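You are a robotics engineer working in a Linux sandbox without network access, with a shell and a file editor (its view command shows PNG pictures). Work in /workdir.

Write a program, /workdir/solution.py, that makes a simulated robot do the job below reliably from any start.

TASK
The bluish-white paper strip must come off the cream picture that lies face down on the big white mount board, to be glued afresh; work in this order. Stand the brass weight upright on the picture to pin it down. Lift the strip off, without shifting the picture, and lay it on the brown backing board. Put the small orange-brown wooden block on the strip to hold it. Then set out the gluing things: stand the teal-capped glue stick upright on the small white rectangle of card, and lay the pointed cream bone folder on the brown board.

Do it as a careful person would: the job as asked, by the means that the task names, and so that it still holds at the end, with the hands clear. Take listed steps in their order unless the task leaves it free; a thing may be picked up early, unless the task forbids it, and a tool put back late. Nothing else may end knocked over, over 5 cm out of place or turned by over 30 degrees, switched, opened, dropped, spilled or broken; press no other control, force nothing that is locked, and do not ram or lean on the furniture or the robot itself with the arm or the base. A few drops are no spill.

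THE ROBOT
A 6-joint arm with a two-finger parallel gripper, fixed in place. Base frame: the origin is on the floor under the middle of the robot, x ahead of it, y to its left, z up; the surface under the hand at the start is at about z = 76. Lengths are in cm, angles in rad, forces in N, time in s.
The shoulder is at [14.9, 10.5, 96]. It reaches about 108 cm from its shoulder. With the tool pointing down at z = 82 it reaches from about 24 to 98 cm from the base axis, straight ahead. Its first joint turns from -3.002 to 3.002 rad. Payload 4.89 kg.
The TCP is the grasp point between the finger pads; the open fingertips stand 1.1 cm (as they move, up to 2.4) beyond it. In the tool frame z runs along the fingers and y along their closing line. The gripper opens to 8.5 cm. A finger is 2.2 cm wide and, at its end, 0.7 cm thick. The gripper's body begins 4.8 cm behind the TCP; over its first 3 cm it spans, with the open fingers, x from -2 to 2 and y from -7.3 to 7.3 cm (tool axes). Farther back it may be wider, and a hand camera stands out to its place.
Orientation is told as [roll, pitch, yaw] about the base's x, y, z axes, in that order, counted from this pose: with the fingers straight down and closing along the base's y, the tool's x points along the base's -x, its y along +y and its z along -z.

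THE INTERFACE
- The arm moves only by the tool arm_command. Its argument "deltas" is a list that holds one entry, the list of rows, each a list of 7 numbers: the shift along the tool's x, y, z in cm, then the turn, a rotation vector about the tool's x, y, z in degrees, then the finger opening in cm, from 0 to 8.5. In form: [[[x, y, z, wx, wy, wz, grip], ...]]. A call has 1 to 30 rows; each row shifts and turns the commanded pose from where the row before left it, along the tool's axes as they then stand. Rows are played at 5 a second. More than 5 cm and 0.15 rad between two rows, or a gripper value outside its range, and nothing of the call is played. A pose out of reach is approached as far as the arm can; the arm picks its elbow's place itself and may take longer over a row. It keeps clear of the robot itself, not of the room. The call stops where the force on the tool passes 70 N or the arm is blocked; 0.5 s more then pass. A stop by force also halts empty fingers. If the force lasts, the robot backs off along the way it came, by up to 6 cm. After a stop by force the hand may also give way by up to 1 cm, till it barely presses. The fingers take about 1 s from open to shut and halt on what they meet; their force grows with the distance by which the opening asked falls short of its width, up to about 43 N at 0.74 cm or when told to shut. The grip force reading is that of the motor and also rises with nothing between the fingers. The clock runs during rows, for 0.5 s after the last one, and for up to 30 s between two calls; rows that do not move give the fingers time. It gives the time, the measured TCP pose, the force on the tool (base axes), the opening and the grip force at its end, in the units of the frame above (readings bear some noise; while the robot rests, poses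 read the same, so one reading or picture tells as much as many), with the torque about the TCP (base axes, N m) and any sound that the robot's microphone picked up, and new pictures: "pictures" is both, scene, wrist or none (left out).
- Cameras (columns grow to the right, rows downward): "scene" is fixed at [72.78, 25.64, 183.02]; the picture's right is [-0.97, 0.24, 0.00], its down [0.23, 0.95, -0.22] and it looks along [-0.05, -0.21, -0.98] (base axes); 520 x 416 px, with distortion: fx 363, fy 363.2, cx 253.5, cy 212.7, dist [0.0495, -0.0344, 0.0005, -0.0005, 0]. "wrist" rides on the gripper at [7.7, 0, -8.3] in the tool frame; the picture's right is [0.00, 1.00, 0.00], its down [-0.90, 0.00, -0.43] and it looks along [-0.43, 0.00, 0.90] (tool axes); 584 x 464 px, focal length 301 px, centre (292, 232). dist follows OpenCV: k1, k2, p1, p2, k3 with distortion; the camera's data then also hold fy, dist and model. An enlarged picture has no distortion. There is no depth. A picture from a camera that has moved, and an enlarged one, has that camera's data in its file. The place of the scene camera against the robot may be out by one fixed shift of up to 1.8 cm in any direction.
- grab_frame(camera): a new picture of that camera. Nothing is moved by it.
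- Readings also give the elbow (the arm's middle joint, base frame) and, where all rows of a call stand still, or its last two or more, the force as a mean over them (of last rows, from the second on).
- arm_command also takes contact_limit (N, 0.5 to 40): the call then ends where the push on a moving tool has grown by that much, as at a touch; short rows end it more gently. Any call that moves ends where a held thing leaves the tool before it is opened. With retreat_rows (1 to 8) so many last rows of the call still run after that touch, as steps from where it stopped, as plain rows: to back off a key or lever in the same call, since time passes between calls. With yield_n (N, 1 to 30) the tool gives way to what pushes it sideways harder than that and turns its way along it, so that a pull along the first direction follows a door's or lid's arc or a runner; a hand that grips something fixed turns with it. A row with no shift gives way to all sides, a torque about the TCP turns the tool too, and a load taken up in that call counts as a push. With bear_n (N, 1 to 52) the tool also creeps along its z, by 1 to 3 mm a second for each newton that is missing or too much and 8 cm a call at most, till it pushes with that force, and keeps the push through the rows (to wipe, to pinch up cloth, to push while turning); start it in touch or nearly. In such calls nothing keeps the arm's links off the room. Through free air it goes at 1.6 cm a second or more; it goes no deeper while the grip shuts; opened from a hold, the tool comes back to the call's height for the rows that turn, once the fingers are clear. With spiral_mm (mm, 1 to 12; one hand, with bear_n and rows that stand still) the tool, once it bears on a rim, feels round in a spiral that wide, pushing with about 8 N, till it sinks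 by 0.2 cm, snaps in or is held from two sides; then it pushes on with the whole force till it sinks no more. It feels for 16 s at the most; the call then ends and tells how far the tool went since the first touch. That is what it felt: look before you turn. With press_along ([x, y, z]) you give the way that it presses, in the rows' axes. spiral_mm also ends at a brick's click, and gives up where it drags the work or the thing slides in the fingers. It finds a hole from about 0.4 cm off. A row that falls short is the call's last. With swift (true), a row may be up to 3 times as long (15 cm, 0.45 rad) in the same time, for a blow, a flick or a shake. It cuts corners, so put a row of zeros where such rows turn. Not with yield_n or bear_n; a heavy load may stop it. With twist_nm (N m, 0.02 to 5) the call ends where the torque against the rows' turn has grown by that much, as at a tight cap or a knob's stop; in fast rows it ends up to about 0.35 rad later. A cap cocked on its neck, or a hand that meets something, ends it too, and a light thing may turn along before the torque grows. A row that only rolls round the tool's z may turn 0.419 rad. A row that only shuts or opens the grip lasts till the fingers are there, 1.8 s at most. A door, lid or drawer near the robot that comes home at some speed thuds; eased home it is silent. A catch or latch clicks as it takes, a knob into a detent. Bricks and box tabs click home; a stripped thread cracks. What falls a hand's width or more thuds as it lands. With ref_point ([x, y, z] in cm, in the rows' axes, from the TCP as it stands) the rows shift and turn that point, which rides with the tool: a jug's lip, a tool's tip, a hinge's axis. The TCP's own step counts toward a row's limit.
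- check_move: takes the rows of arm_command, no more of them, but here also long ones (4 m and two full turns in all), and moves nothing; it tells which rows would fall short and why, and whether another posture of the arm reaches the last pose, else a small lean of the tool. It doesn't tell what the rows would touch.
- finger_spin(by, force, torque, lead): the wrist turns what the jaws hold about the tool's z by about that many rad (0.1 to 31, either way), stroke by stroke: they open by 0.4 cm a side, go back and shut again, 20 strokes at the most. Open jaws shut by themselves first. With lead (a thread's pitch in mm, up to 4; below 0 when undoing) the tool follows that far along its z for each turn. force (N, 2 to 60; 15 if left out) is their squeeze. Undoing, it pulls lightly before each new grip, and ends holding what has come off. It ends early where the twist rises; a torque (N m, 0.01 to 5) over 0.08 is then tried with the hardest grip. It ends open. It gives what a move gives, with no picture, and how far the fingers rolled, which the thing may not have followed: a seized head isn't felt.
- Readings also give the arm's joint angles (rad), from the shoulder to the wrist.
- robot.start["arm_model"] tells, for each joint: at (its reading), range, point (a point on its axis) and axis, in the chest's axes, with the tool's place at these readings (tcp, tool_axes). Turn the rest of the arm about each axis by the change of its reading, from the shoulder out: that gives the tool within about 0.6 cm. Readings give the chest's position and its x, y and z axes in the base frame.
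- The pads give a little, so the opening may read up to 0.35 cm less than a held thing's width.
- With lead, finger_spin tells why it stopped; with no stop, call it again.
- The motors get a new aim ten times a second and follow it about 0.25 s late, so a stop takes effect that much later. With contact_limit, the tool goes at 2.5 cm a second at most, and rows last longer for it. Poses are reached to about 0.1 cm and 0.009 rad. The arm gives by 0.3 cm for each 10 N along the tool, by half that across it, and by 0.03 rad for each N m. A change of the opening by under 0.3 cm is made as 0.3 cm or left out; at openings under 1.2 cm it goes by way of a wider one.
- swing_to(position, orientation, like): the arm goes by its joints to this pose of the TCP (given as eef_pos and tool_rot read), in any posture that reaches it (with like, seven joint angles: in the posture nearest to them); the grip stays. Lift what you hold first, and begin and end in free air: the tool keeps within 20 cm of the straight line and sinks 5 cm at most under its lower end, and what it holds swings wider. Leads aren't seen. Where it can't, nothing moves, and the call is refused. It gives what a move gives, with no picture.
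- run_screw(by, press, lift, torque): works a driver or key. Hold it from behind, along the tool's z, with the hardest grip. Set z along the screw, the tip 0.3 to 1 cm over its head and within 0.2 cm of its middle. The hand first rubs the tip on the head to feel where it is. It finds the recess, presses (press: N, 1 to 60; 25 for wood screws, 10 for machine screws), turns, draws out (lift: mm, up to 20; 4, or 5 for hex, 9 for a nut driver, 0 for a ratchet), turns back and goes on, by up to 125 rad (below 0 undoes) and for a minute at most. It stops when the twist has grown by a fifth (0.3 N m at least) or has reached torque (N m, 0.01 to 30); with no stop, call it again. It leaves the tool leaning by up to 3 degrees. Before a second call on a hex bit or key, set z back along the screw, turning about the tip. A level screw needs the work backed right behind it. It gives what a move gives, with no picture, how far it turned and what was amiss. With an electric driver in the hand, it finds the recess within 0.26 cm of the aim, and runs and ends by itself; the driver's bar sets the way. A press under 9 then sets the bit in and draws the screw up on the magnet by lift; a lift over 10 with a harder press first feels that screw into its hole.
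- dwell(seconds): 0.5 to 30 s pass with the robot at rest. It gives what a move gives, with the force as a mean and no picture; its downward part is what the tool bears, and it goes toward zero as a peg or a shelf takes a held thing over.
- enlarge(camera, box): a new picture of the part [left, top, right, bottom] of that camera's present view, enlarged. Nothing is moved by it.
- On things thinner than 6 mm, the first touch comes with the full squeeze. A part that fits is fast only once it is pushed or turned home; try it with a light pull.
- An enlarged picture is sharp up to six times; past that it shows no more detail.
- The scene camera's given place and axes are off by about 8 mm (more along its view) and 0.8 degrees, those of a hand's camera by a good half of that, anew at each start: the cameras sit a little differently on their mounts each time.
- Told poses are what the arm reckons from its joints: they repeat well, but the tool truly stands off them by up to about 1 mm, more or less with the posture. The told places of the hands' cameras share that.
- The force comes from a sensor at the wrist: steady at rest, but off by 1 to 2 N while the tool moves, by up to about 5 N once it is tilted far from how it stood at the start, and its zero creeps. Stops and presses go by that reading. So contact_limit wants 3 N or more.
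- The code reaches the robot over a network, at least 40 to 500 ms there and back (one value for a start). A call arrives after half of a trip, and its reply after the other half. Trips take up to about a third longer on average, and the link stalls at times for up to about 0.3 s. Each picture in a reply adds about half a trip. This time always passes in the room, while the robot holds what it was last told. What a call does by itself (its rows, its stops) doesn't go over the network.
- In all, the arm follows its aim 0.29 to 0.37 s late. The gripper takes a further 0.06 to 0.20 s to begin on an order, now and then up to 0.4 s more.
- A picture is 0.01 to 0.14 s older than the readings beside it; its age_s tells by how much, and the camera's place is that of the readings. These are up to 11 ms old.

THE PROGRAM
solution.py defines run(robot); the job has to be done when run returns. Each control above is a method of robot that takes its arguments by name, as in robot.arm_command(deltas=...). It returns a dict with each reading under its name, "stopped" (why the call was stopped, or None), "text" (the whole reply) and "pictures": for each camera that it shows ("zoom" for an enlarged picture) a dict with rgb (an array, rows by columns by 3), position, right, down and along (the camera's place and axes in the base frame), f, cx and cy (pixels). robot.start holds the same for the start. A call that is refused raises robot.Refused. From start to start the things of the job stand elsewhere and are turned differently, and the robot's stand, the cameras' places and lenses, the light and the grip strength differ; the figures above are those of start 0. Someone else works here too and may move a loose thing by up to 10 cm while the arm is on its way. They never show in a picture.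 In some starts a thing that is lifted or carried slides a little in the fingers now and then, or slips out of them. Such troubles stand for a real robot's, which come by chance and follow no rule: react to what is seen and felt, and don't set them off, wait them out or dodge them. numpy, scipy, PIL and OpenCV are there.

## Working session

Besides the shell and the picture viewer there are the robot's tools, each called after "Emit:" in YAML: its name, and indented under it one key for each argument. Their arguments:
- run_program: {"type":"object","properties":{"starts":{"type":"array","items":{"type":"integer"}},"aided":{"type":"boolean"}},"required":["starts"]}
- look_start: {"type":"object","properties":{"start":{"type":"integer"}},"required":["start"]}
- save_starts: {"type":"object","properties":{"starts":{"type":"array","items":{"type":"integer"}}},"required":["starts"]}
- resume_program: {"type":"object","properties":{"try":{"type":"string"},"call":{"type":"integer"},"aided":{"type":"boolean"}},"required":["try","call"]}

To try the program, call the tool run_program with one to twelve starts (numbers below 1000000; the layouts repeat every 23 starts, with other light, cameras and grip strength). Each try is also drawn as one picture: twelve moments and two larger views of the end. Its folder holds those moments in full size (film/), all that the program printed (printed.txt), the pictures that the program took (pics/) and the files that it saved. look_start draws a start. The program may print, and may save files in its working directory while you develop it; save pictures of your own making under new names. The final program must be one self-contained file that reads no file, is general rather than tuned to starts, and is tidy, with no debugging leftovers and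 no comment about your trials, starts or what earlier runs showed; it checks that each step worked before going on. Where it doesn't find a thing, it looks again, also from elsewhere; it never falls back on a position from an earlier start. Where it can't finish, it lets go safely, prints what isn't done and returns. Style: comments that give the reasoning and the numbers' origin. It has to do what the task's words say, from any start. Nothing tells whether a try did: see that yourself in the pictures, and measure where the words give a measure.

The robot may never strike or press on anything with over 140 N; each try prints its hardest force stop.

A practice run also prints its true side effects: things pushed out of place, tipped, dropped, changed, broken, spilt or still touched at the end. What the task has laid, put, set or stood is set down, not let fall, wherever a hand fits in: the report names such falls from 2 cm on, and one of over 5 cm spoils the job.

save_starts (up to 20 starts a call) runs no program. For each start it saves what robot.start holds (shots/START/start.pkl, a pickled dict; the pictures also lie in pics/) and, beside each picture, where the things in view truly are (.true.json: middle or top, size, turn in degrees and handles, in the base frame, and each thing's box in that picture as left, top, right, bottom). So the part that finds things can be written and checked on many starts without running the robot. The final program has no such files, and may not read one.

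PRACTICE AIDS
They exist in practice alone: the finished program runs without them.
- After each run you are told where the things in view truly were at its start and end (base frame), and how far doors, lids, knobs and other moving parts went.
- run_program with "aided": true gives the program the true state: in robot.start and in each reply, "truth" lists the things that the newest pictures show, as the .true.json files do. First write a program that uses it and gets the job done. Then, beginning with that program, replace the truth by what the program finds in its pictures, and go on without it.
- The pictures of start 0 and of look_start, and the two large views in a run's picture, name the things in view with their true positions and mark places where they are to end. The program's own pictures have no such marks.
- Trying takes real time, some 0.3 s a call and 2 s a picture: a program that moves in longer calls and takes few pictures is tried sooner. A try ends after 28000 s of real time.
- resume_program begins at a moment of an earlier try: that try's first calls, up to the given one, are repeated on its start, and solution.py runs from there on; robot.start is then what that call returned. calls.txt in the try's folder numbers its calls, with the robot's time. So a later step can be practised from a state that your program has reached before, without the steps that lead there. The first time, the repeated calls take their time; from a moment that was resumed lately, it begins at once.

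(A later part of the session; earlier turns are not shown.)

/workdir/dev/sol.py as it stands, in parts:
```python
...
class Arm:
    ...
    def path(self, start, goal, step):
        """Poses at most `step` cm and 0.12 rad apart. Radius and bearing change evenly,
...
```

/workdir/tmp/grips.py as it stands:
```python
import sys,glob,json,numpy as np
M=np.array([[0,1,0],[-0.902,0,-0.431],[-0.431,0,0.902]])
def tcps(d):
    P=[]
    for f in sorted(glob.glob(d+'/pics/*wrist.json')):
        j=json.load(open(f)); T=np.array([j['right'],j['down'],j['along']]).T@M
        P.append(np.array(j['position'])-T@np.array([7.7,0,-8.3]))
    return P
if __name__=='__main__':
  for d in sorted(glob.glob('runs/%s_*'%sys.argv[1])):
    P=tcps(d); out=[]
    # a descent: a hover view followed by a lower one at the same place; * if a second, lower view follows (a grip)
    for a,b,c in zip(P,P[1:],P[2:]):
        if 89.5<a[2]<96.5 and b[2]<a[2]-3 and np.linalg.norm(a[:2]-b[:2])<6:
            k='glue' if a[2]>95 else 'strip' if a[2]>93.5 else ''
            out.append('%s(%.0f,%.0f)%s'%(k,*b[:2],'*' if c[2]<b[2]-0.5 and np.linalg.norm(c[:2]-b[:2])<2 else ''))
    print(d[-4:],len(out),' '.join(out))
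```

Emit:
run_program:
  starts: [2001,2002,2003,2004,2005,2006,2007,2008,2009,2021,2022,2023]
  aided: false

```text
start 2001: the program ran to its end; ended at 286 s after 148 calls; force stops 0; side effects: none; picture: runs/052_start2001/film.png
truly, at the start (base frame, cm): brass paper weight middle [68.5, -2.3, 78.2], turned 161.0 degrees; watercolour picture middle [87.5, -27.0, 76.1], its own corners [[96.3, -40.8, 76.2], [95.2, -12.6, 76.2], [78.8, -13.2, 76.2], [79.9, -41.5, 76.2]], 100% lying open; picture's paper strip middle [80.7, -27.5, 76.2], its own corners [[84.2, -42.1, 76.3], [81.9, -12.5, 76.3], [77.2, -12.8, 76.2], [79.5, -42.5, 76.2]], 100% lying open; brown backing board middle [88.5, 28.7, 76.1], turned -102.0 degrees; pine offcut middle [65.4, -20.0, 76.7], turned -49.0 degrees; glue stick middle [61.0, -11.3, 80.8], turned 128.0 degrees; mount board offcut middle [51.2, -33.9, 76.1], turned -21.0 degrees; bone folder middle [66.3, -33.6, 76.3], turned -163.0 degrees; green pencil middle [49.5, -11.5, 76.4], turned 74.0 degrees; left turn button middle [59.7, 3.1, 79.2], turned to 0.0 degrees (shut 0.0, open 90.0); far turn button middle [46.0, 20.9, 79.2], turned to 0.0 degrees (shut 0.0, open 90.0); filler sheet middle [58.5, 22.1, 78.5], its own corners [[68.0, 6.6, 78.5], [68.0, 37.6, 78.5], [49.0, 37.6, 78.5], [49.0, 6.6, 78.5]], 100% lying open; white window mat middle [58.5, 22.1, 78.4], turned 90.0 degrees; pine picture frame middle [58.5, 22.1, 77.5], turned 90.0 degrees
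truly, at the end (base frame, cm): brass paper weight middle [88.5, -33.7, 78.2], turned -139.0 degrees; watercolour picture middle [87.5, -27.0, 76.1], its own corners [[96.3, -40.8, 76.2], [95.2, -12.6, 76.2], [78.8, -13.2, 76.2], [79.9, -41.5, 76.2]], 100% lying open; picture's paper strip middle [90.0, 27.1, 76.4], its own corners [[89.2, 13.0, 76.4], [95.4, 40.1, 76.4], [90.9, 41.2, 76.3], [84.7, 14.0, 76.3]], 100% lying open; brown backing board middle [88.5, 28.7, 76.1], turned -102.0 degrees; pine offcut middle [88.9, 21.6, 77.0], turned 77.0 degrees; glue stick middle [51.4, -33.9, 81.0], turned 98.0 degrees; mount board offcut middle [51.2, -33.9, 76.1], turned -21.0 degrees; bone folder middle [81.2, 30.2, 76.6], turned -103.0 degrees; green pencil middle [49.5, -11.5, 76.4], turned 74.0 degrees; aluminium ruler middle [67.8, -53.3, 76.4], turned 92.0 degrees; eraser middle [80.7, -52.5, 76.9], turned 33.0 degrees; left turn button middle [59.7, 3.1, 79.2], turned to 0.0 degrees (shut 0.0, open 90.0); white mount board middle [87.4, -26.8, 76.1], turned 92.0 degrees
truly, parts that move: left turn button turns from 0 (shut) to 90 (open) degrees: 0 at the start, 0 to 0 on the way, 0 at the end; far turn button turns from 0 (shut) to 90 (open) degrees: 0 at the start, 0 to 0 on the way, 0 at the end; near turn button turns from 0 (shut) to 90 (open) degrees: 0 at the start, 0 to 0 on the way, 0 at the end; right turn button turns from 0 (shut) to 90 (open) degrees: 0 at the start, 0 to 0 on the way, 0 at the end

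start 2002: the program ran to its end; ended at 296 s after 150 calls; force stops 0; side effects: none; picture: runs/052_start2002/film.png
truly, at the start (base frame, cm): brass paper weight middle [57.7, -6.6, 78.2], turned 124.0 degrees; watercolour picture middle [87.5, -27.0, 76.1], its own corners [[96.3, -40.8, 76.2], [95.2, -12.6, 76.2], [78.8, -13.2, 76.2], [79.9, -41.5, 76.2]], 100% lying open; picture's paper strip middle [80.7, -27.5, 76.2], its own corners [[84.2, -42.1, 76.3], [81.9, -12.5, 76.3], [77.2, -12.8, 76.2], [79.5, -42.5, 76.2]], 100% lying open; brown backing board middle [93.6, 17.0, 76.1], turned -95.0 degrees; pine offcut middle [58.7, -21.0, 76.7], turned -56.0 degrees; glue stick middle [59.6, -13.9, 80.8], turned 44.0 degrees; mount board offcut middle [55.0, -32.3, 76.1], turned 91.0 degrees; bone folder middle [59.7, -40.9, 76.3], turned -168.0 degrees; left turn button middle [59.7, 3.1, 79.2], turned to 0.0 degrees (shut 0.0, open 90.0); filler sheet middle [58.5, 22.1, 78.5], its own corners [[68.0, 6.6, 78.5], [68.0, 37.6, 78.5], [49.0, 37.6, 78.5], [49.0, 6.6, 78.5]], 100% lying open; white window mat middle [58.5, 22.1, 78.4], turned 90.0 degrees; far turn button middle [46.0, 20.9, 79.2], turned to 0.0 degrees (shut 0.0, open 90.0); pine picture frame middle [58.5, 22.1, 77.5], turned 90.0 degrees; near turn button middle [70.9, 23.3, 79.2], turned to 0.0 degrees (shut 0.0, open 90.0); green pencil middle [49.5, -11.5, 76.4], turned 74.0 degrees; right turn button middle [57.3, 41.1, 79.2], turned to 0.0 degrees (shut 0.0, open 90.0)
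truly, at the end (base frame, cm): brass paper weight middle [88.3, -33.9, 78.2], turned 123.0 degrees; watercolour picture middle [87.5, -27.0, 76.1], its own corners [[96.3, -40.8, 76.2], [95.2, -12.6, 76.2], [78.8, -13.2, 76.2], [79.9, -41.5, 76.2]], 100% lying open; picture's paper strip middle [93.8, 14.5, 76.4], its own corners [[95.2, 0.6, 76.4], [96.7, 28.2, 76.4], [92.1, 28.3, 76.3], [90.5, 1.0, 76.3]], 100% lying open; brown backing board middle [93.6, 17.0, 76.1], turned -95.0 degrees; pine offcut middle [93.3, 8.9, 77.0], turned 86.0 degrees; glue stick middle [55.1, -32.4, 81.0], turned 14.0 degrees; mount board offcut middle [55.0, -32.3, 76.1], turned 91.0 degrees; bone folder middle [85.8, 17.8, 76.6], turned -95.0 degrees; green pencil middle [49.5, -11.5, 76.4], turned 74.0 degrees; aluminium ruler middle [67.8, -53.3, 76.4], turned 92.0 degrees; eraser middle [80.7, -52.5, 76.9], turned 33.0 degrees; white mount board middle [87.4, -26.8, 76.1], turned 92.0 degrees; left turn button middle [59.7, 3.1, 79.2], turned to 0.0 degrees (shut 0.0, open 90.0)
truly, parts that move: left turn button turns from 0 (shut) to 90 (open) degrees: 0 at the start, 0 to 0 on the way, 0 at the end; far turn button turns from 0 (shut) to 90 (open) degrees: 0 at the start, 0 to 0 on the way, 0 at the end; near turn button turns from 0 (shut) to 90 (open) degrees: 0 at the start, 0 to 0 on the way, 0 at the end; right turn button turns from 0 (shut) to 90 (open) degrees: 0 at the start, 0 to 0 on the way, 0 at the end

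start 2003: the program ran to its end; ended at 292 s after 167 calls; force stops 0; side effects: none; picture: runs/052_start2003/film.png
truly, at the start (base frame, cm): brass paper weight middle [81.2, 2.1, 78.2], turned -163.0 degrees; watercolour picture middle [92.5, -22.1, 76.1], its own corners [[101.3, -35.9, 76.2], [100.2, -7.6, 76.2], [83.8, -8.2, 76.2], [84.9, -36.5, 76.2]], 100% lying open; picture's paper strip middle [85.7, -22.5, 76.2], its own corners [[89.2, -37.1, 76.3], [86.9, -7.5, 76.3], [82.2, -7.9, 76.2], [84.5, -37.5, 76.2]], 100% lying open; brown backing board middle [92.3, 25.2, 76.1], turned 88.0 degrees; pine offcut middle [75.6, -18.0, 76.7], turned -170.0 degrees; glue stick middle [60.3, -10.7, 80.8], turned -84.0 degrees; mount board offcut middle [52.9, -32.0, 76.1], turned -29.0 degrees; bone folder middle [76.6, -32.8, 76.3], turned -73.0 degrees; far turn button middle [51.1, 25.9, 79.2], turned to 0.0 degrees (shut 0.0, open 90.0); filler sheet middle [63.5, 27.1, 78.5], its own corners [[73.0, 11.6, 78.5], [73.0, 42.6, 78.5], [54.0, 42.6, 78.5], [54.0, 11.6, 78.5]], 100% lying open; white window mat middle [63.5, 27.1, 78.4], turned 90.0 degrees; pine picture frame middle [63.5, 27.1, 77.5], turned 90.0 degrees; left turn button middle [64.7, 8.1, 79.2], turned to 0.0 degrees (shut 0.0, open 90.0); right turn button middle [62.3, 46.1, 79.2], turned to 0.0 degrees (shut 0.0, open 90.0); near turn button middle [75.9, 28.3, 79.2], turned to 0.0 degrees (shut 0.0, open 90.0); green pencil middle [54.5, -6.5, 76.4], turned 74.0 degrees
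truly, at the end (base frame, cm): brass paper weight middle [92.1, -15.0, 78.2], turned -131.0 degrees; watercolour picture middle [92.5, -22.1, 76.1], its own corners [[101.3, -35.9, 76.2], [100.2, -7.6, 76.2], [83.8, -8.2, 76.2], [84.9, -36.5, 76.2]], 100% lying open; picture's paper strip middle [91.3, 26.3, 76.4], its own corners [[93.1, 12.3, 76.4], [94.1, 40.1, 76.4], [89.5, 40.2, 76.3], [88.4, 12.5, 76.3]], 100% lying open; brown backing board middle [92.3, 25.2, 76.1], turned 88.0 degrees; pine offcut middle [91.1, 17.9, 77.0], turned -92.0 degrees; glue stick middle [53.1, -32.1, 81.0], turned -114.0 degrees; mount board offcut middle [52.9, -32.0, 76.1], turned -29.0 degrees; bone folder middle [85.0, 31.0, 76.6], turned 88.0 degrees; green pencil middle [54.5, -6.5, 76.4], turned 74.0 degrees; aluminium ruler middle [72.8, -48.3, 76.4], turned 92.0 degrees; eraser middle [85.7, -47.6, 76.9], turned 33.0 degrees
truly, parts that move: far turn button turns from 0 (shut) to 90 (open) degrees: 0 at the start, 0 to 0 on the way, 0 at the end; left turn button turns from 0 (shut) to 90 (open) degrees: 0 at the start, 0 to 0 on the way, 0 at the end; right turn button turns from 0 (shut) to 90 (open) degrees: 0 at the start, 0 to 0 on the way, 0 at the end; near turn button turns from 0 (shut) to 90 (open) degrees: 0 at the start, 0 to 0 on the way, 0 at the end

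start 2004: the program ran to its end; ended at 318 s after 181 calls; force stops 0; side effects: glue stick tipped; offcut on the floor; glue stick on the floor; offcut was pushed out of place; picture: runs/052_start2004/film.png
truly, at the start (base frame, cm): brass paper weight middle [63.5, 1.1, 78.2], turned -28.0 degrees; watercolour picture middle [87.5, -22.1, 76.1], its own corners [[96.3, -35.9, 76.2], [95.2, -7.6, 76.2], [78.8, -8.2, 76.2], [79.9, -36.5, 76.2]], 100% lying open; picture's paper strip middle [80.7, -22.5, 76.2], its own corners [[84.2, -37.1, 76.3], [81.9, -7.5, 76.3], [77.2, -7.9, 76.2], [79.5, -37.5, 76.2]], 100% lying open; brown backing board middle [90.7, 28.0, 76.1], turned -99.0 degrees; pine offcut middle [58.6, -11.3, 76.7], turned -86.0 degrees; glue stick middle [68.7, -12.7, 80.8], turned -85.0 degrees; mount board offcut middle [46.0, -34.4, 76.1], turned 10.0 degrees; bone folder middle [66.2, -23.1, 76.3], turned -40.0 degrees; green pencil middle [49.5, -6.5, 76.4], turned 74.0 degrees; left turn button middle [59.7, 8.1, 79.2], turned to 0.0 degrees (shut 0.0, open 90.0); far turn button middle [46.1, 25.9, 79.2], turned to 0.0 degrees (shut 0.0, open 90.0); filler sheet middle [58.5, 27.1, 78.5], its own corners [[68.0, 11.6, 78.5], [68.0, 42.6, 78.5], [49.0, 42.6, 78.5], [49.0, 11.6, 78.5]], 100% lying open; white window mat middle [58.5, 27.1, 78.4], turned 90.0 degrees; pine picture frame middle [58.5, 27.1, 77.5], turned 90.0 degrees; white mount board middle [87.4, -21.8, 76.1], turned 92.0 degrees; near turn button middle [70.9, 28.3, 79.2], turned to 0.0 degrees (shut 0.0, open 90.0)
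truly, at the end (base frame, cm): brass paper weight middle [88.4, -28.8, 78.2], turned -113.0 degrees; watercolour picture middle [87.6, -22.1, 76.1], its own corners [[96.2, -35.9, 76.2], [95.3, -7.6, 76.2], [78.9, -8.2, 76.2], [79.8, -36.5, 76.2]], 100% lying open; picture's paper strip middle [91.2, 27.0, 76.4], its own corners [[91.5, 12.4, 76.4], [96.0, 40.8, 76.4], [91.4, 41.7, 76.3], [86.9, 13.0, 76.3]], 100% lying open; brown backing board middle [90.7, 28.0, 76.1], turned -99.0 degrees; pine offcut middle [90.2, 20.0, 77.0], turned 82.0 degrees; bone folder middle [64.0, -29.3, 76.3], turned 12.0 degrees; filler sheet middle [58.5, 27.1, 78.5], its own corners [[68.0, 11.6, 78.5], [68.0, 42.6, 78.5], [49.0, 42.6, 78.5], [49.0, 11.6, 78.5]], 100% lying open; white window mat middle [58.5, 27.1, 78.4], turned 90.0 degrees; far turn button middle [46.1, 25.9, 79.2], turned to 0.0 degrees (shut 0.0, open 90.0); pine picture frame middle [58.5, 27.1, 77.5], turned 90.0 degrees; near turn button middle [70.9, 28.3, 79.2], turned to 0.0 degrees (shut 0.0, open 90.0); left turn button middle [59.7, 8.1, 79.2], turned to 0.0 degrees (shut 0.0, open 90.0); right turn button middle [57.3, 46.1, 79.2], turned to 0.0 degrees (shut 0.0, open 90.0); green pencil middle [49.5, -6.5, 76.4], turned 74.0 degrees
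truly, parts that move: left turn button turns from 0 (shut) to 90 (open) degrees: 0 at the start, 0 to 0 on the way, 0 at the end; far turn button turns from 0 (shut) to 90 (open) degrees: 0 at the start, 0 to 0 on the way, 0 at the end; near turn button turns from 0 (shut) to 90 (open) degrees: 0 at the start, 0 to 0 on the way, 0 at the end; right turn button turns from 0 (shut) to 90 (open) degrees: 0 at the start, 0 to 0 on the way, 0 at the end
Stopped: the card is nowhere to be seen. Not done: stand the glue stick on the card; lay the bone folder on the brown board

start 2005: the program ran to its end; ended at 280 s after 155 calls; force stops 0; side effects: none; picture: runs/052_start2005/film.png
truly, at the start (base frame, cm): brass paper weight middle [52.2, -45.1, 78.2], turned -81.0 degrees; watercolour picture middle [52.5, -22.9, 76.1], its own corners [[43.7, -9.1, 76.2], [44.8, -37.4, 76.2], [61.2, -36.8, 76.2], [60.1, -8.5, 76.2]], 100% lying open; picture's paper strip middle [59.3, -22.5, 76.2], its own corners [[55.8, -7.9, 76.3], [58.1, -37.5, 76.3], [62.8, -37.1, 76.2], [60.5, -7.5, 76.2]], 100% lying open; brown backing board middle [48.0, -71.8, 76.1], turned -106.0 degrees; pine offcut middle [77.2, -33.3, 76.7], turned 55.0 degrees; glue stick middle [67.5, -35.8, 80.8], turned -69.0 degrees; mount board offcut middle [88.7, -11.4, 76.1], turned -68.0 degrees; bone folder middle [73.8, -20.0, 76.3], turned 85.0 degrees
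truly, at the end (base frame, cm): watercolour picture middle [52.5, -22.9, 76.1], its own corners [[43.7, -9.1, 76.2], [44.8, -37.4, 76.2], [61.2, -36.8, 76.2], [60.1, -8.5, 76.2]], 100% lying open; picture's paper strip middle [50.6, -71.0, 76.4], its own corners [[52.3, -57.2, 76.4], [44.4, -83.6, 76.4], [48.9, -84.9, 76.3], [56.7, -58.5, 76.3]], 100% lying open; brown backing board middle [48.0, -71.8, 76.1], turned -106.0 degrees; pine offcut middle [52.2, -65.8, 77.0], turned -108.0 degrees; glue stick middle [88.9, -11.3, 81.0], turned -40.0 degrees; mount board offcut middle [88.7, -11.4, 76.1], turned -68.0 degrees; bone folder middle [41.7, -69.9, 76.6], turned 73.0 degrees; aluminium ruler middle [72.2, 3.3, 76.4], turned -88.0 degrees; green pencil middle [90.5, -38.5, 76.4], turned -106.0 degrees; eraser middle [59.3, 2.6, 76.9], turned -147.0 degrees
truly, parts that move: left turn button turns from 0 (shut) to 90 (open) degrees: 0 at the start, 0 to 0 on the way, 0 at the end; near turn button turns from 0 (shut) to 90 (open) degrees: 0 at the start, 0 to 0 on the way, 0 at the end; right turn button turns from 0 (shut) to 90 (open) degrees: 0 at the start, 0 to 0 on the way, 0 at the end; far turn button turns from 0 (shut) to 90 (open) degrees: 0 at the start, 0 to 0 on the way, 0 at the end

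start 2006: the program ran to its end; ended at 316 s after 156 calls; force stops 0; side effects: none; picture: runs/052_start2006/film.png
truly, at the start (base frame, cm): brass paper weight middle [63.4, -3.5, 78.2], turned 99.0 degrees; watercolour picture middle [87.5, -22.0, 76.1], its own corners [[96.3, -35.8, 76.2], [95.2, -7.6, 76.2], [78.8, -8.2, 76.2], [79.9, -36.5, 76.2]], 100% lying open; picture's paper strip middle [80.7, -22.5, 76.2], its own corners [[84.2, -37.1, 76.3], [81.9, -7.5, 76.3], [77.2, -7.8, 76.2], [79.5, -37.5, 76.2]], 100% lying open; brown backing board middle [91.9, 24.2, 76.1], turned -112.0 degrees; pine offcut middle [59.2, -12.7, 76.7], turned 177.0 degrees; glue stick middle [60.8, -21.4, 80.8], turned -75.0 degrees; mount board offcut middle [55.3, -31.5, 76.1], turned 131.0 degrees; bone folder middle [71.9, -34.3, 76.3], turned 86.0 degrees; left turn button middle [59.7, 8.1, 79.2], turned to 0.0 degrees (shut 0.0, open 90.0); far turn button middle [46.0, 25.9, 79.2], turned to 0.0 degrees (shut 0.0, open 90.0); filler sheet middle [58.5, 27.1, 78.5], its own corners [[68.0, 11.6, 78.5], [68.0, 42.6, 78.5], [49.0, 42.6, 78.5], [49.0, 11.6, 78.5]], 100% lying open; white window mat middle [58.5, 27.1, 78.4], turned 90.0 degrees; clear acrylic pane middle [58.5, 27.1, 78.2], turned 90.0 degrees; pine picture frame middle [58.5, 27.1, 77.5], turned 90.0 degrees; near turn button middle [70.9, 28.3, 79.2], turned to 0.0 degrees (shut 0.0, open 90.0); green pencil middle [49.5, -6.5, 76.4], turned 74.0 degrees
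truly, at the end (base frame, cm): brass paper weight middle [88.4, -28.7, 78.2], turned 69.0 degrees; watercolour picture middle [87.5, -22.0, 76.1], its own corners [[96.3, -35.8, 76.2], [95.2, -7.6, 76.2], [78.8, -8.2, 76.2], [79.9, -36.5, 76.2]], 100% lying open; picture's paper strip middle [92.4, 24.0, 76.4], its own corners [[89.0, 10.2, 76.4], [100.0, 36.0, 76.4], [95.8, 37.8, 76.3], [84.7, 12.1, 76.3]], 100% lying open; brown backing board middle [91.9, 24.2, 76.1], turned -112.0 degrees; pine offcut middle [94.9, 30.0, 77.0], turned -113.0 degrees; glue stick middle [55.5, -31.4, 81.0], turned -75.0 degrees; mount board offcut middle [55.3, -31.5, 76.1], turned 131.0 degrees; bone folder middle [85.0, 27.3, 76.6], turned -113.0 degrees; aluminium ruler middle [67.8, -48.3, 76.4], turned 92.0 degrees; green pencil middle [49.5, -6.5, 76.4], turned 74.0 degrees; eraser middle [80.7, -47.5, 76.9], turned 33.0 degrees; white mount board middle [87.4, -21.8, 76.1], turned 92.0 degrees; second length of tape middle [80.9, -55.4, 77.5], its own corners [[81.9, -54.0, 76.1], [80.5, -57.2, 76.1], [80.5, -56.8, 79.0], [81.9, -54.1, 79.0]], 19% lying open; third length of tape middle [83.6, -54.2, 77.5], its own corners [[85.1, -55.1, 76.1], [82.0, -54.0, 76.1], [81.9, -54.1, 79.0], [85.0, -55.0, 79.0]], 18% lying open; opened tape roll middle [82.9, -56.4, 77.5], turned 90.0 degrees
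truly, parts that move: left turn button turns from 0 (shut) to 90 (open) degrees: 0 at the start, 0 to 0 on the way, 0 at the end; far turn button turns from 0 (shut) to 90 (open) degrees: 0 at the start, 0 to 0 on the way, 0 at the end; near turn button turns from 0 (shut) to 90 (open) degrees: 0 at the start, 0 to 0 on the way, 0 at the end; right turn button turns from 0 (shut) to 90 (open) degrees: 0 at the start, 0 to 0 on the way, 0 at the end

start 2007: the program ran to its end; ended at 358 s after 163 calls; force stops 0; side effects: none; picture: runs/052_start2007/film.png
truly, at the start (base frame, cm): brass paper weight middle [65.2, -49.8, 78.2], turned -180.0 degrees; watercolour picture middle [56.2, -25.0, 76.1], its own corners [[59.8, -9.1, 76.2], [40.6, -29.8, 76.2], [52.6, -41.0, 76.2], [71.9, -20.2, 76.2]], 100% lying open; picture's paper strip middle [61.4, -29.5, 76.2], its own corners [[69.3, -16.8, 76.3], [50.0, -39.3, 76.3], [53.5, -42.3, 76.2], [72.8, -19.8, 76.2]], 100% lying open; brown backing board middle [25.5, -53.7, 76.1], turned -135.0 degrees; pine offcut middle [49.8, -51.2, 76.7], turned -140.0 degrees; glue stick middle [57.6, -62.6, 80.8], turned 16.0 degrees; mount board offcut middle [78.3, -45.2, 76.1], turned 46.0 degrees; bone folder middle [84.6, -32.2, 76.3], turned -11.0 degrees; white mount board middle [56.2, -25.3, 76.1], turned -133.0 degrees; eraser middle [79.1, -11.8, 76.9], turned 168.0 degrees; third length of tape middle [81.8, -5.1, 77.5], its own corners [[81.4, -3.4, 76.1], [82.8, -6.4, 76.1], [82.9, -6.3, 79.0], [81.3, -3.5, 79.0]], 18% lying open; fourth length of tape middle [82.6, -2.2, 77.5], its own corners [[84.1, -1.6, 76.1], [81.4, -3.3, 76.1], [81.3, -3.4, 79.0], [84.2, -1.6, 79.0]],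 19% lying open; opened tape roll middle [83.8, -4.0, 77.5], turned -135.0 degrees; aluminium ruler middle [88.8, -20.4, 76.4], turned -133.0 degrees
truly, at the end (base frame, cm): brass paper weight middle [60.2, -19.7, 78.2], turned -150.0 degrees; watercolour picture middle [56.2, -25.0, 76.1], its own corners [[59.8, -9.1, 76.2], [40.6, -29.8, 76.2], [52.6, -41.0, 76.2], [71.9, -20.2, 76.2]], 100% lying open; picture's paper strip middle [26.0, -56.1, 76.4], its own corners [[34.1, -44.7, 76.4], [14.7, -64.2, 76.4], [18.0, -67.5, 76.3], [37.4, -48.0, 76.3]], 100% lying open; brown backing board middle [25.5, -53.7, 76.1], turned -135.0 degrees; pine offcut middle [22.3, -60.1, 77.0], turned 45.0 degrees; glue stick middle [78.3, -45.3, 81.0], turned 46.0 degrees; mount board offcut middle [78.3, -45.2, 76.1], turned 46.0 degrees; bone folder middle [20.1, -48.6, 76.6], turned -135.0 degrees; green pencil middle [72.1, -62.9, 76.4], turned -151.0 degrees; aluminium ruler middle [88.8, -20.4, 76.4], turned -133.0 degrees; left turn button middle [54.6, -66.0, 79.2], turned to 0.0 degrees (shut 0.0, open 90.0); white mount board middle [56.2, -25.3, 76.1], turned -133.0 degrees; eraser middle [79.1, -11.8, 76.9], turned 168.0 degrees
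truly, parts that move: left turn button turns from 0 (shut) to 90 (open) degrees: 0 at the start, 0 to 0 on the way, 0 at the end; near turn button turns from 0 (shut) to 90 (open) degrees: 0 at the start, 0 to 0 on the way, 0 at the end; far turn button turns from 0 (shut) to 90 (open) degrees: 0 at the start, 0 to 0 on the way, 0 at the end; right turn button turns from 0 (shut) to 90 (open) degrees: 0 at the start, 0 to 0 on the way, 0 at the end

start 2008: the program ran to its end; ended at 285 s after 144 calls; force stops 0; side effects: none; picture: runs/052_start2008/film.png
truly, at the start (base frame, cm): brass paper weight middle [67.3, -3.0, 78.2], turned 55.0 degrees; watercolour picture middle [87.5, -27.0, 76.1], its own corners [[96.3, -40.8, 76.2], [95.2, -12.6, 76.2], [78.8, -13.2, 76.2], [79.9, -41.5, 76.2]], 100% lying open; picture's paper strip middle [80.7, -27.5, 76.2], its own corners [[84.2, -42.1, 76.3], [81.9, -12.5, 76.3], [77.2, -12.8, 76.2], [79.5, -42.5, 76.2]], 100% lying open; brown backing board middle [88.4, 24.3, 76.1], turned 97.0 degrees; pine offcut middle [48.4, -25.0, 76.7], turned 13.0 degrees; glue stick middle [72.3, -17.1, 80.8], turned 130.0 degrees; mount board offcut middle [59.5, -33.9, 76.1], turned -9.0 degrees; bone folder middle [68.2, -38.1, 76.3], turned -89.0 degrees; green pencil middle [49.5, -11.5, 76.4], turned 74.0 degrees; left turn button middle [59.7, 3.1, 79.2], turned to 0.0 degrees (shut 0.0, open 90.0); white mount board middle [87.4, -26.8, 76.1], turned 92.0 degrees; aluminium ruler middle [67.8, -53.3, 76.4], turned 92.0 degrees
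truly, at the end (base frame, cm): brass paper weight middle [88.3, -33.7, 78.2], turned 119.0 degrees; watercolour picture middle [87.5, -27.0, 76.1], its own corners [[96.3, -40.8, 76.2], [95.1, -12.5, 76.2], [78.7, -13.2, 76.2], [79.9, -41.5, 76.2]], 100% lying open; picture's paper strip middle [90.4, 23.2, 76.4], its own corners [[94.7, 10.0, 76.4], [90.5, 37.2, 76.4], [85.9, 36.4, 76.3], [90.1, 9.3, 76.3]], 100% lying open; brown backing board middle [88.4, 24.3, 76.1], turned 97.0 degrees; pine offcut middle [91.0, 18.0, 77.0], turned 99.0 degrees; glue stick middle [59.8, -34.1, 81.0], turned 100.0 degrees; mount board offcut middle [59.5, -33.9, 76.1], turned -9.0 degrees; bone folder middle [80.7, 23.4, 76.6], turned 98.0 degrees; aluminium ruler middle [67.8, -53.3, 76.4], turned 92.0 degrees; green pencil middle [49.5, -11.5, 76.4], turned 74.0 degrees; eraser middle [80.7, -52.5, 76.9], turned 33.0 degrees; white mount board middle [87.4, -26.8, 76.1], turned 92.0 degrees; second length of tape middle [80.9, -60.4, 77.5], its own corners [[81.9, -59.0, 76.1], [80.5, -62.2, 76.1], [80.5, -61.8, 79.0], [81.9, -59.1, 79.0]], 19% lying open; third length of tape middle [83.6, -59.2, 77.5], its own corners [[85.1, -60.1, 76.1], [82.0, -59.0, 76.1], [81.9, -59.1, 79.0], [85.0, -60.0, 79.0]], 18% lying open; left turn button middle [59.7, 3.1, 79.2], turned to 0.0 degrees (shut 0.0, open 90.0); opened tape roll middle [82.9, -61.4, 77.5], turned 90.0 degrees
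truly, parts that move: left turn button turns from 0 (shut) to 90 (open) degrees: 0 at the start, 0 to 0 on the way, 0 at the end; near turn button turns from 0 (shut) to 90 (open) degrees: 0 at the start, 0 to 0 on the way, 0 at the end; far turn button turns from 0 (shut) to 90 (open) degrees: 0 at the start, 0 to 0 on the way, 0 at the end; right turn button turns from 0 (shut) to 90 (open) degrees: 0 at the start, 0 to 0 on the way, 0 at the end

start 2009: the program ran to its end; ended at 329 s after 164 calls; force stops 0; side effects: none; picture: runs/052_start2009/film.png
truly, at the start (base frame, cm): brass paper weight middle [72.5, -43.6, 78.2], turned -90.0 degrees; watercolour picture middle [57.5, -18.0, 76.1], its own corners [[48.7, -4.1, 76.2], [49.8, -32.4, 76.2], [66.2, -31.8, 76.2], [65.1, -3.5, 76.2]], 100% lying open; picture's paper strip middle [64.3, -17.5, 76.2], its own corners [[60.8, -2.9, 76.3], [63.1, -32.5, 76.3], [67.8, -32.1, 76.2], [65.5, -2.5, 76.2]], 100% lying open; brown backing board middle [53.7, -60.4, 76.1], turned 84.0 degrees; pine offcut middle [74.0, -7.0, 76.7], turned -153.0 degrees; glue stick middle [74.9, -32.2, 80.8], turned -28.0 degrees; mount board offcut middle [88.1, -17.3, 76.1], turned -99.0 degrees; bone folder middle [87.5, -2.5, 76.3], turned 32.0 degrees; white mount board middle [57.6, -18.2, 76.1], turned -88.0 degrees; eraser middle [64.3, 7.6, 76.9], turned -147.0 degrees
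truly, at the end (base frame, cm): brass paper weight middle [56.6, -11.3, 78.2], turned -60.0 degrees; watercolour picture middle [57.5, -18.0, 76.1], its own corners [[48.7, -4.1, 76.2], [49.8, -32.4, 76.2], [66.2, -31.8, 76.2], [65.1, -3.5, 76.2]], 100% lying open; picture's paper strip middle [56.0, -59.3, 76.4], its own corners [[55.0, -45.4, 76.4], [52.4, -72.8, 76.4], [57.0, -73.2, 76.3], [59.7, -45.9, 76.3]], 100% lying open; brown backing board middle [53.7, -60.4, 76.1], turned 84.0 degrees; pine offcut middle [56.6, -53.9, 77.0], turned 84.0 degrees; glue stick middle [88.0, -17.4, 81.0], turned -15.0 degrees; mount board offcut middle [88.1, -17.3, 76.1], turned -99.0 degrees; bone folder middle [46.2, -59.7, 76.6], turned -97.0 degrees; green pencil middle [95.5, -33.5, 76.4], turned -106.0 degrees; aluminium ruler middle [77.2, 8.3, 76.4], turned -88.0 degrees; left turn button middle [85.3, -48.1, 79.2], turned to 0.0 degrees (shut 0.0, open 90.0); white mount board middle [57.6, -18.2, 76.1], turned -88.0 degrees
truly, parts that move: left turn button turns from 0 (shut) to 90 (open) degrees: 0 at the start, 0 to 0 on the way, 0 at the end; near turn button turns from 0 (shut) to 90 (open) degrees: 0 at the start, 0 to 0 on the way, 0 at the end; far turn button turns from 0 (shut) to 90 (open) degrees: 0 at the start, 0 to 0 on the way, 0 at the end; right turn button turns from 0 (shut) to 90 (open) degrees: 0 at the start, 0 to 0 on the way, 0 at the end

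start 2021: the program ran to its end; ended at 306 s after 173 calls; force stops 0; side effects: none; picture: runs/052_start2021/film.png
truly, at the start (base frame, cm): brass paper weight middle [70.7, -12.7, 78.2], turned 112.0 degrees; watercolour picture middle [87.5, -27.1, 76.1], its own corners [[96.3, -40.9, 76.2], [95.2, -12.6, 76.2], [78.8, -13.2, 76.2], [79.9, -41.5, 76.2]], 100% lying open; picture's paper strip middle [80.7, -27.5, 76.2], its own corners [[84.2, -42.1, 76.3], [81.9, -12.5, 76.3], [77.2, -12.9, 76.2], [79.5, -42.5, 76.2]], 100% lying open; brown backing board middle [89.5, 17.4, 76.1], turned 78.0 degrees; pine offcut middle [59.9, -16.2, 76.7], turned -4.0 degrees; glue stick middle [57.0, -5.0, 80.8], turned 5.0 degrees; mount board offcut middle [52.8, -37.6, 76.1], turned 112.0 degrees; bone folder middle [70.0, -25.0, 76.3], turned -83.0 degrees; filler sheet middle [58.5, 22.1, 78.5], its own corners [[68.0, 6.6, 78.5], [68.0, 37.6, 78.5], [49.0, 37.6, 78.5], [49.0, 6.6, 78.5]], 100% lying open; white window mat middle [58.5, 22.1, 78.4], turned 90.0 degrees; left turn button middle [59.7, 3.1, 79.2], turned to 0.0 degrees (shut 0.0, open 90.0); near turn button middle [70.9, 23.3, 79.2], turned to 0.0 degrees (shut 0.0, open 90.0); pine picture frame middle [58.5, 22.1, 77.5], turned 90.0 degrees; right turn button middle [57.3, 41.1, 79.2], turned to 0.0 degrees (shut 0.0, open 90.0); green pencil middle [49.5, -11.5, 76.4], turned 74.0 degrees
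truly, at the end (base frame, cm): brass paper weight middle [88.1, -33.8, 78.2], turned 142.0 degrees; watercolour picture middle [87.5, -27.1, 76.1], its own corners [[96.3, -40.9, 76.2], [95.1, -12.6, 76.2], [78.7, -13.3, 76.2], [79.9, -41.5, 76.2]], 100% lying open; picture's paper strip middle [90.9, 16.3, 76.5], its own corners [[89.2, 2.0, 76.4], [95.8, 29.7, 76.4], [91.2, 30.4, 76.3], [84.8, 3.5, 76.3]], 100% lying open; brown backing board middle [89.5, 17.4, 76.1], turned 78.0 degrees; pine offcut middle [89.5, 10.2, 77.0], turned 76.0 degrees; glue stick middle [52.8, -37.7, 81.0], turned -25.0 degrees; mount board offcut middle [52.8, -37.6, 76.1], turned 112.0 degrees; bone folder middle [82.0, 18.7, 76.6], turned 78.0 degrees; aluminium ruler middle [67.8, -53.3, 76.4], turned 92.0 degrees; green pencil middle [49.5, -11.5, 76.4], turned 74.0 degrees; eraser middle [80.7, -52.6, 76.9], turned 33.0 degrees; second length of tape middle [80.8, -60.4, 77.5], its own corners [[81.9, -59.0, 76.1], [80.5, -62.3, 76.1], [80.5, -61.9, 79.0], [81.8, -59.1, 79.0]], 19% lying open; white mount board middle [87.4, -26.8, 76.1], turned 92.0 degrees; third length of tape middle [83.6, -59.2, 77.5], its own corners [[85.1, -60.1, 76.1], [82.0, -59.0, 76.1], [81.9, -59.1, 79.0], [85.0, -60.0, 79.0]], 18% lying open
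truly, parts that move: left turn button turns from 0 (shut) to 90 (open) degrees: 0 at the start, 0 to 0 on the way, 0 at the end; near turn button turns from 0 (shut) to 90 (open) degrees: 0 at the start, 0 to 0 on the way, 0 at the end; right turn button turns from 0 (shut) to 90 (open) degrees: 0 at the start, 0 to 0 on the way, 0 at the end

start 2022: the program ran to its end; ended at 324 s after 178 calls; force stops 0; side effects: none; picture: runs/052_start2022/film.png
truly, at the start (base frame, cm): brass paper weight middle [63.1, -2.6, 78.2], turned 67.0 degrees; watercolour picture middle [87.5, -22.0, 76.1], its own corners [[96.3, -35.8, 76.2], [95.2, -7.6, 76.2], [78.8, -8.2, 76.2], [79.9, -36.5, 76.2]], 100% lying open; picture's paper strip middle [80.7, -22.5, 76.2], its own corners [[84.2, -37.1, 76.3], [81.9, -7.5, 76.3], [77.2, -7.8, 76.2], [79.5, -37.5, 76.2]], 100% lying open; brown backing board middle [90.0, 22.6, 76.1], turned -74.0 degrees; pine offcut middle [69.0, -16.3, 76.7], turned 5.0 degrees; glue stick middle [65.4, -22.2, 80.8], turned 71.0 degrees; mount board offcut middle [49.5, -26.3, 76.1], turned -166.0 degrees; bone folder middle [62.2, -34.5, 76.3], turned -112.0 degrees; left turn button middle [59.7, 8.1, 79.2], turned to 0.0 degrees (shut 0.0, open 90.0); far turn button middle [46.0, 25.9, 79.2], turned to 0.0 degrees (shut 0.0, open 90.0); filler sheet middle [58.5, 27.1, 78.5], its own corners [[68.0, 11.6, 78.5], [68.0, 42.6, 78.5], [49.0, 42.6, 78.5], [49.0, 11.6, 78.5]], 100% lying open; white window mat middle [58.5, 27.1, 78.4], turned 90.0 degrees; green pencil middle [49.5, -6.5, 76.4], turned 74.0 degrees; pine picture frame middle [58.5, 27.1, 77.5], turned 90.0 degrees; near turn button middle [70.9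, 28.3, 79.2], turned to 0.0 degrees (shut 0.0, open 90.0); right turn button middle [57.3, 46.1, 79.2], turned to 0.0 degrees (shut 0.0, open 90.0)
truly, at the end (base frame, cm): brass paper weight middle [88.4, -28.8, 78.2], turned 35.0 degrees; watercolour picture middle [87.5, -22.0, 76.1], its own corners [[96.3, -35.8, 76.2], [95.1, -7.5, 76.2], [78.7, -8.2, 76.2], [79.9, -36.5, 76.2]], 100% lying open; picture's paper strip middle [92.1, 22.0, 76.4], its own corners [[98.2, 9.1, 76.4], [90.3, 36.1, 76.4], [85.9, 34.8, 76.3], [93.7, 7.9, 76.3]], 100% lying open; brown backing board middle [90.0, 22.6, 76.1], turned -74.0 degrees; pine offcut middle [93.7, 16.7, 77.0], turned -74.0 degrees; glue stick middle [49.6, -26.3, 81.0], turned 71.0 degrees; mount board offcut middle [49.5, -26.3, 76.1], turned -166.0 degrees; bone folder middle [82.6, 20.7, 76.6], turned -74.0 degrees; green pencil middle [49.5, -6.5, 76.4], turned 74.0 degrees; aluminium ruler middle [67.8, -48.3, 76.4], turned 92.0 degrees; left turn button middle [59.7, 8.1, 79.2], turned to 0.0 degrees (shut 0.0, open 90.0); eraser middle [80.7, -47.5, 76.9], turned 33.0 degrees
truly, parts that move: left turn button turns from 0 (shut) to 90 (open) degrees: 0 at the start, 0 to 0 on the way, 0 at the end; far turn button turns from 0 (shut) to 90 (open) degrees: 0 at the start, 0 to 0 on the way, 0 at the end; near turn button turns from 0 (shut) to 90 (open) degrees: 0 at the start, 0 to 0 on the way, 0 at the end; right turn button turns from 0 (shut) to 90 (open) degrees: 0 at the start, 0 to 0 on the way, 0 at the end

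start 2023: the program ran to its end; ended at 335 s after 182 calls; force stops 0; side effects: none; picture: runs/052_start2023/film.png
truly, at the start (base frame, cm): brass paper weight middle [63.4, -49.9, 78.2], turned -15.0 degrees; watercolour picture middle [47.5, -27.9, 76.1], its own corners [[38.7, -14.1, 76.2], [39.8, -42.4, 76.2], [56.2, -41.8, 76.2], [55.1, -13.5, 76.2]], 100% lying open; picture's paper strip middle [54.3, -27.5, 76.2], its own corners [[50.8, -12.9, 76.3], [53.1, -42.5, 76.3], [57.8, -42.1, 76.2], [55.5, -12.5, 76.2]], 100% lying open; brown backing board middle [46.0, -70.0, 76.1], turned -90.0 degrees; pine offcut middle [73.3, -22.7, 76.7], turned 50.0 degrees; glue stick middle [78.8, -37.9, 80.8], turned -106.0 degrees; mount board offcut middle [87.0, -24.3, 76.1], turned -49.0 degrees; bone folder middle [82.1, -8.4, 76.3], turned 172.0 degrees; white mount board middle [47.6, -28.2, 76.1], turned -88.0 degrees
truly, at the end (base frame, cm): brass paper weight middle [46.6, -21.2, 78.2], turned -20.0 degrees; watercolour picture middle [47.5, -27.9, 76.1], its own corners [[38.7, -14.1, 76.2], [39.8, -42.4, 76.2], [56.2, -41.8, 76.2], [55.1, -13.5, 76.2]], 100% lying open; picture's paper strip middle [48.2, -68.6, 76.4], its own corners [[45.9, -54.8, 76.4], [45.8, -82.3, 76.4], [50.4, -82.4, 76.3], [50.5, -54.8, 76.3]], 100% lying open; brown backing board middle [46.0, -70.0, 76.1], turned -90.0 degrees; pine offcut middle [48.2, -63.3, 77.0], turned -90.0 degrees; glue stick middle [87.1, -24.4, 81.0], turned -107.0 degrees; mount board offcut middle [87.0, -24.3, 76.1], turned -49.0 degrees; bone folder middle [38.4, -70.0, 76.6], turned 90.0 degrees; green pencil middle [85.5, -43.5, 76.4], turned -106.0 degrees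; aluminium ruler middle [67.2, -1.7, 76.4], turned -88.0 degrees; left turn button middle [75.3, -58.1, 79.2], turned to 0.0 degrees (shut 0.0, open 90.0)
truly, parts that move: left turn button turns from 0 (shut) to 90 (open) degrees: 0 at the start, 0 to 0 on the way, 0 at the end; near turn button turns from 0 (shut) to 90 (open) degrees: 0 at the start, 0 to 0 on the way, 0 at the end; far turn button turns from 0 (shut) to 90 (open) degrees: 0 at the start, 0 to 0 on the way, 0 at the end; right turn button turns from 0 (shut) to 90 (open) degrees: 0 at the start, 0 to 0 on the way, 0 at the end
```

View /workdir/runs/052_start2004/film.png

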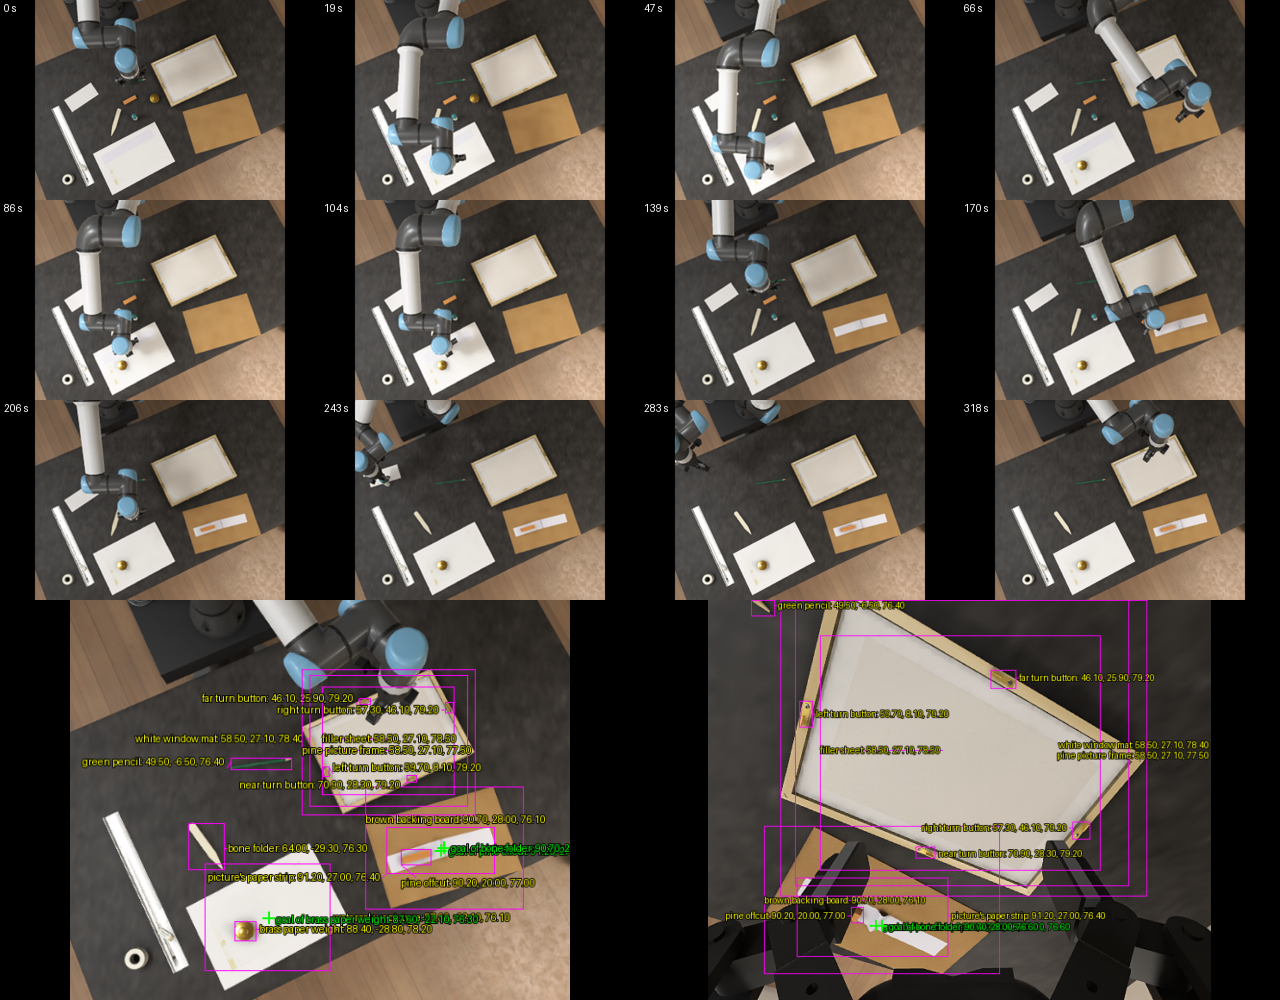

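```bash
cd /workdir && python3 tmp/grips.py 052; python3 -c "
import sys,glob; sys.path.insert(0,'tmp'); from grips import *
d='runs/052_start2004'
for f,p in list(zip(sorted(glob.glob(d+'/pics/*wrist.json')),tcps(d)))[19:62]: print(f[-14:-11],np.round(p,1).tolist(),end='; ')"
```

```text
2001 5 (69,-2)* strip(81,-28) (66,-20)* glue(61,-11)* (66,-34)*
2002 5 (58,-7)* strip(80,-27) (59,-21)* glue(59,-14)* (59,-41)*
2003 6 (81,2) (75,-0)* strip(86,-23) (76,-18)* glue(61,-11)* (77,-33)*
2004 4 (63,1)* strip(81,-22) (58,-11)* glue(68,-13)*
2005 5 (52,-45)* strip(59,-22) (77,-33)* glue(67,-36)* (74,-20)*
2006 6 (63,-3)* strip(81,-22) (57,-12)* glue(61,-21)* (72,-34) (66,-37)*
2007 6 (65,-50)* strip(61,-30) (50,-51)* glue(58,-63)* (85,-32) (89,-35)*
2008 5 (67,-3)* strip(80,-27) (48,-25)* glue(72,-17)* (68,-38)*
2009 6 (73,-44)* strip(64,-18) (74,-7)* glue(75,-32)* glue(78,-29)* (87,-3)*
2021 6 (70,-13)* strip(81,-28) (60,-16)* glue(57,-5)* (70,-25) (70,-16)*
2022 7 (63,-3) (70,-1)* strip(81,-23) (70,-16)* glue(65,-22)* (62,-35)* (65,-31)*
2023 7 (63,-50) (68,-52)* (67,-45)* strip(54,-28) (73,-23)* glue(79,-38)* (82,-9)*
094 [58.6, -11.3, 78.5]; 099 [90.0, 20.1, 80.3]; 108 [87.5, 25.9, 100.9]; 111 [45.9, -34.4, 100.8]; 113 [68.3, -12.6, 100.8]; 115 [68.5, -12.7, 95.4]; 119 [68.4, -12.7, 89.0]; 121 [68.5, -12.7, 84.4]; 123 [68.5, -12.7, 84.4]; 125 [68.5, -12.7, 85.4]; 127 [67.4, -14.3, 86.0]; 130 [65.4, -17.3, 86.0]; 132 [63.2, -20.4, 86.1]; 134 [60.7, -23.0, 86.1]; 136 [58.3, -25.6, 86.1]; 138 [55.6, -27.9, 86.0]; 140 [52.9, -29.9, 86.1]; 142 [50.1, -31.9, 86.1]; 145 [47.3, -33.5, 86.1]; 147 [45.9, -34.3, 86.0]; 148 [45.9, -34.3, 86.0]; 150 [44.4, -35.0, 86.0]; 152 [41.4, -36.1, 86.0]; 153 [41.4, -36.1, 86.0]; 155 [39.8, -36.6, 86.1]; 157 [36.8, -37.4, 86.1]; 158 [36.8, -37.4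, 86.1]; 161 [35.3, -37.7, 86.1]; 163 [32.3, -38.3, 86.1]; 164 [32.2, -38.3, 86.1]; 166 [31.4, -38.5, 86.1]; 168 [29.6, -38.7, 86.1]; 170 [27.8, -38.9, 86.0]; 171 [27.8, -38.9, 86.1]; 173 [26.3, -38.9, 86.0]; 175 [23.1, -38.7, 86.0]; 176 [23.1, -38.7, 86.1]; 179 [21.6, -38.5, 86.0]; 181 [18.6, -37.9, 86.0]; 182 [18.5, -37.8, 86.0]; 184 [18.5, -37.7, 86.0]; 189 [18.6, -37.9, 100.9]; 192 [18.6, -37.9, 100.9]; 
```

```bash
cd /workdir && python3 - <<'E'
from PIL import Image, ImageDraw
d='runs/052_start2004/pics/'
ids=['123','125','127','130','132','134','147','157']
W=Image.new('RGB',(4*400,2*318))
for i,k in enumerate(ids):
    im=Image.open(d+k+'_wrist.png').convert('RGB').resize((400,318)); ImageDraw.Draw(im).text((4,4),k,fill='yellow'); W.paste(im,(i%4*400,i//4*318))
W.save('tmp/g2004.png')
E
```

```text
(no output)
```

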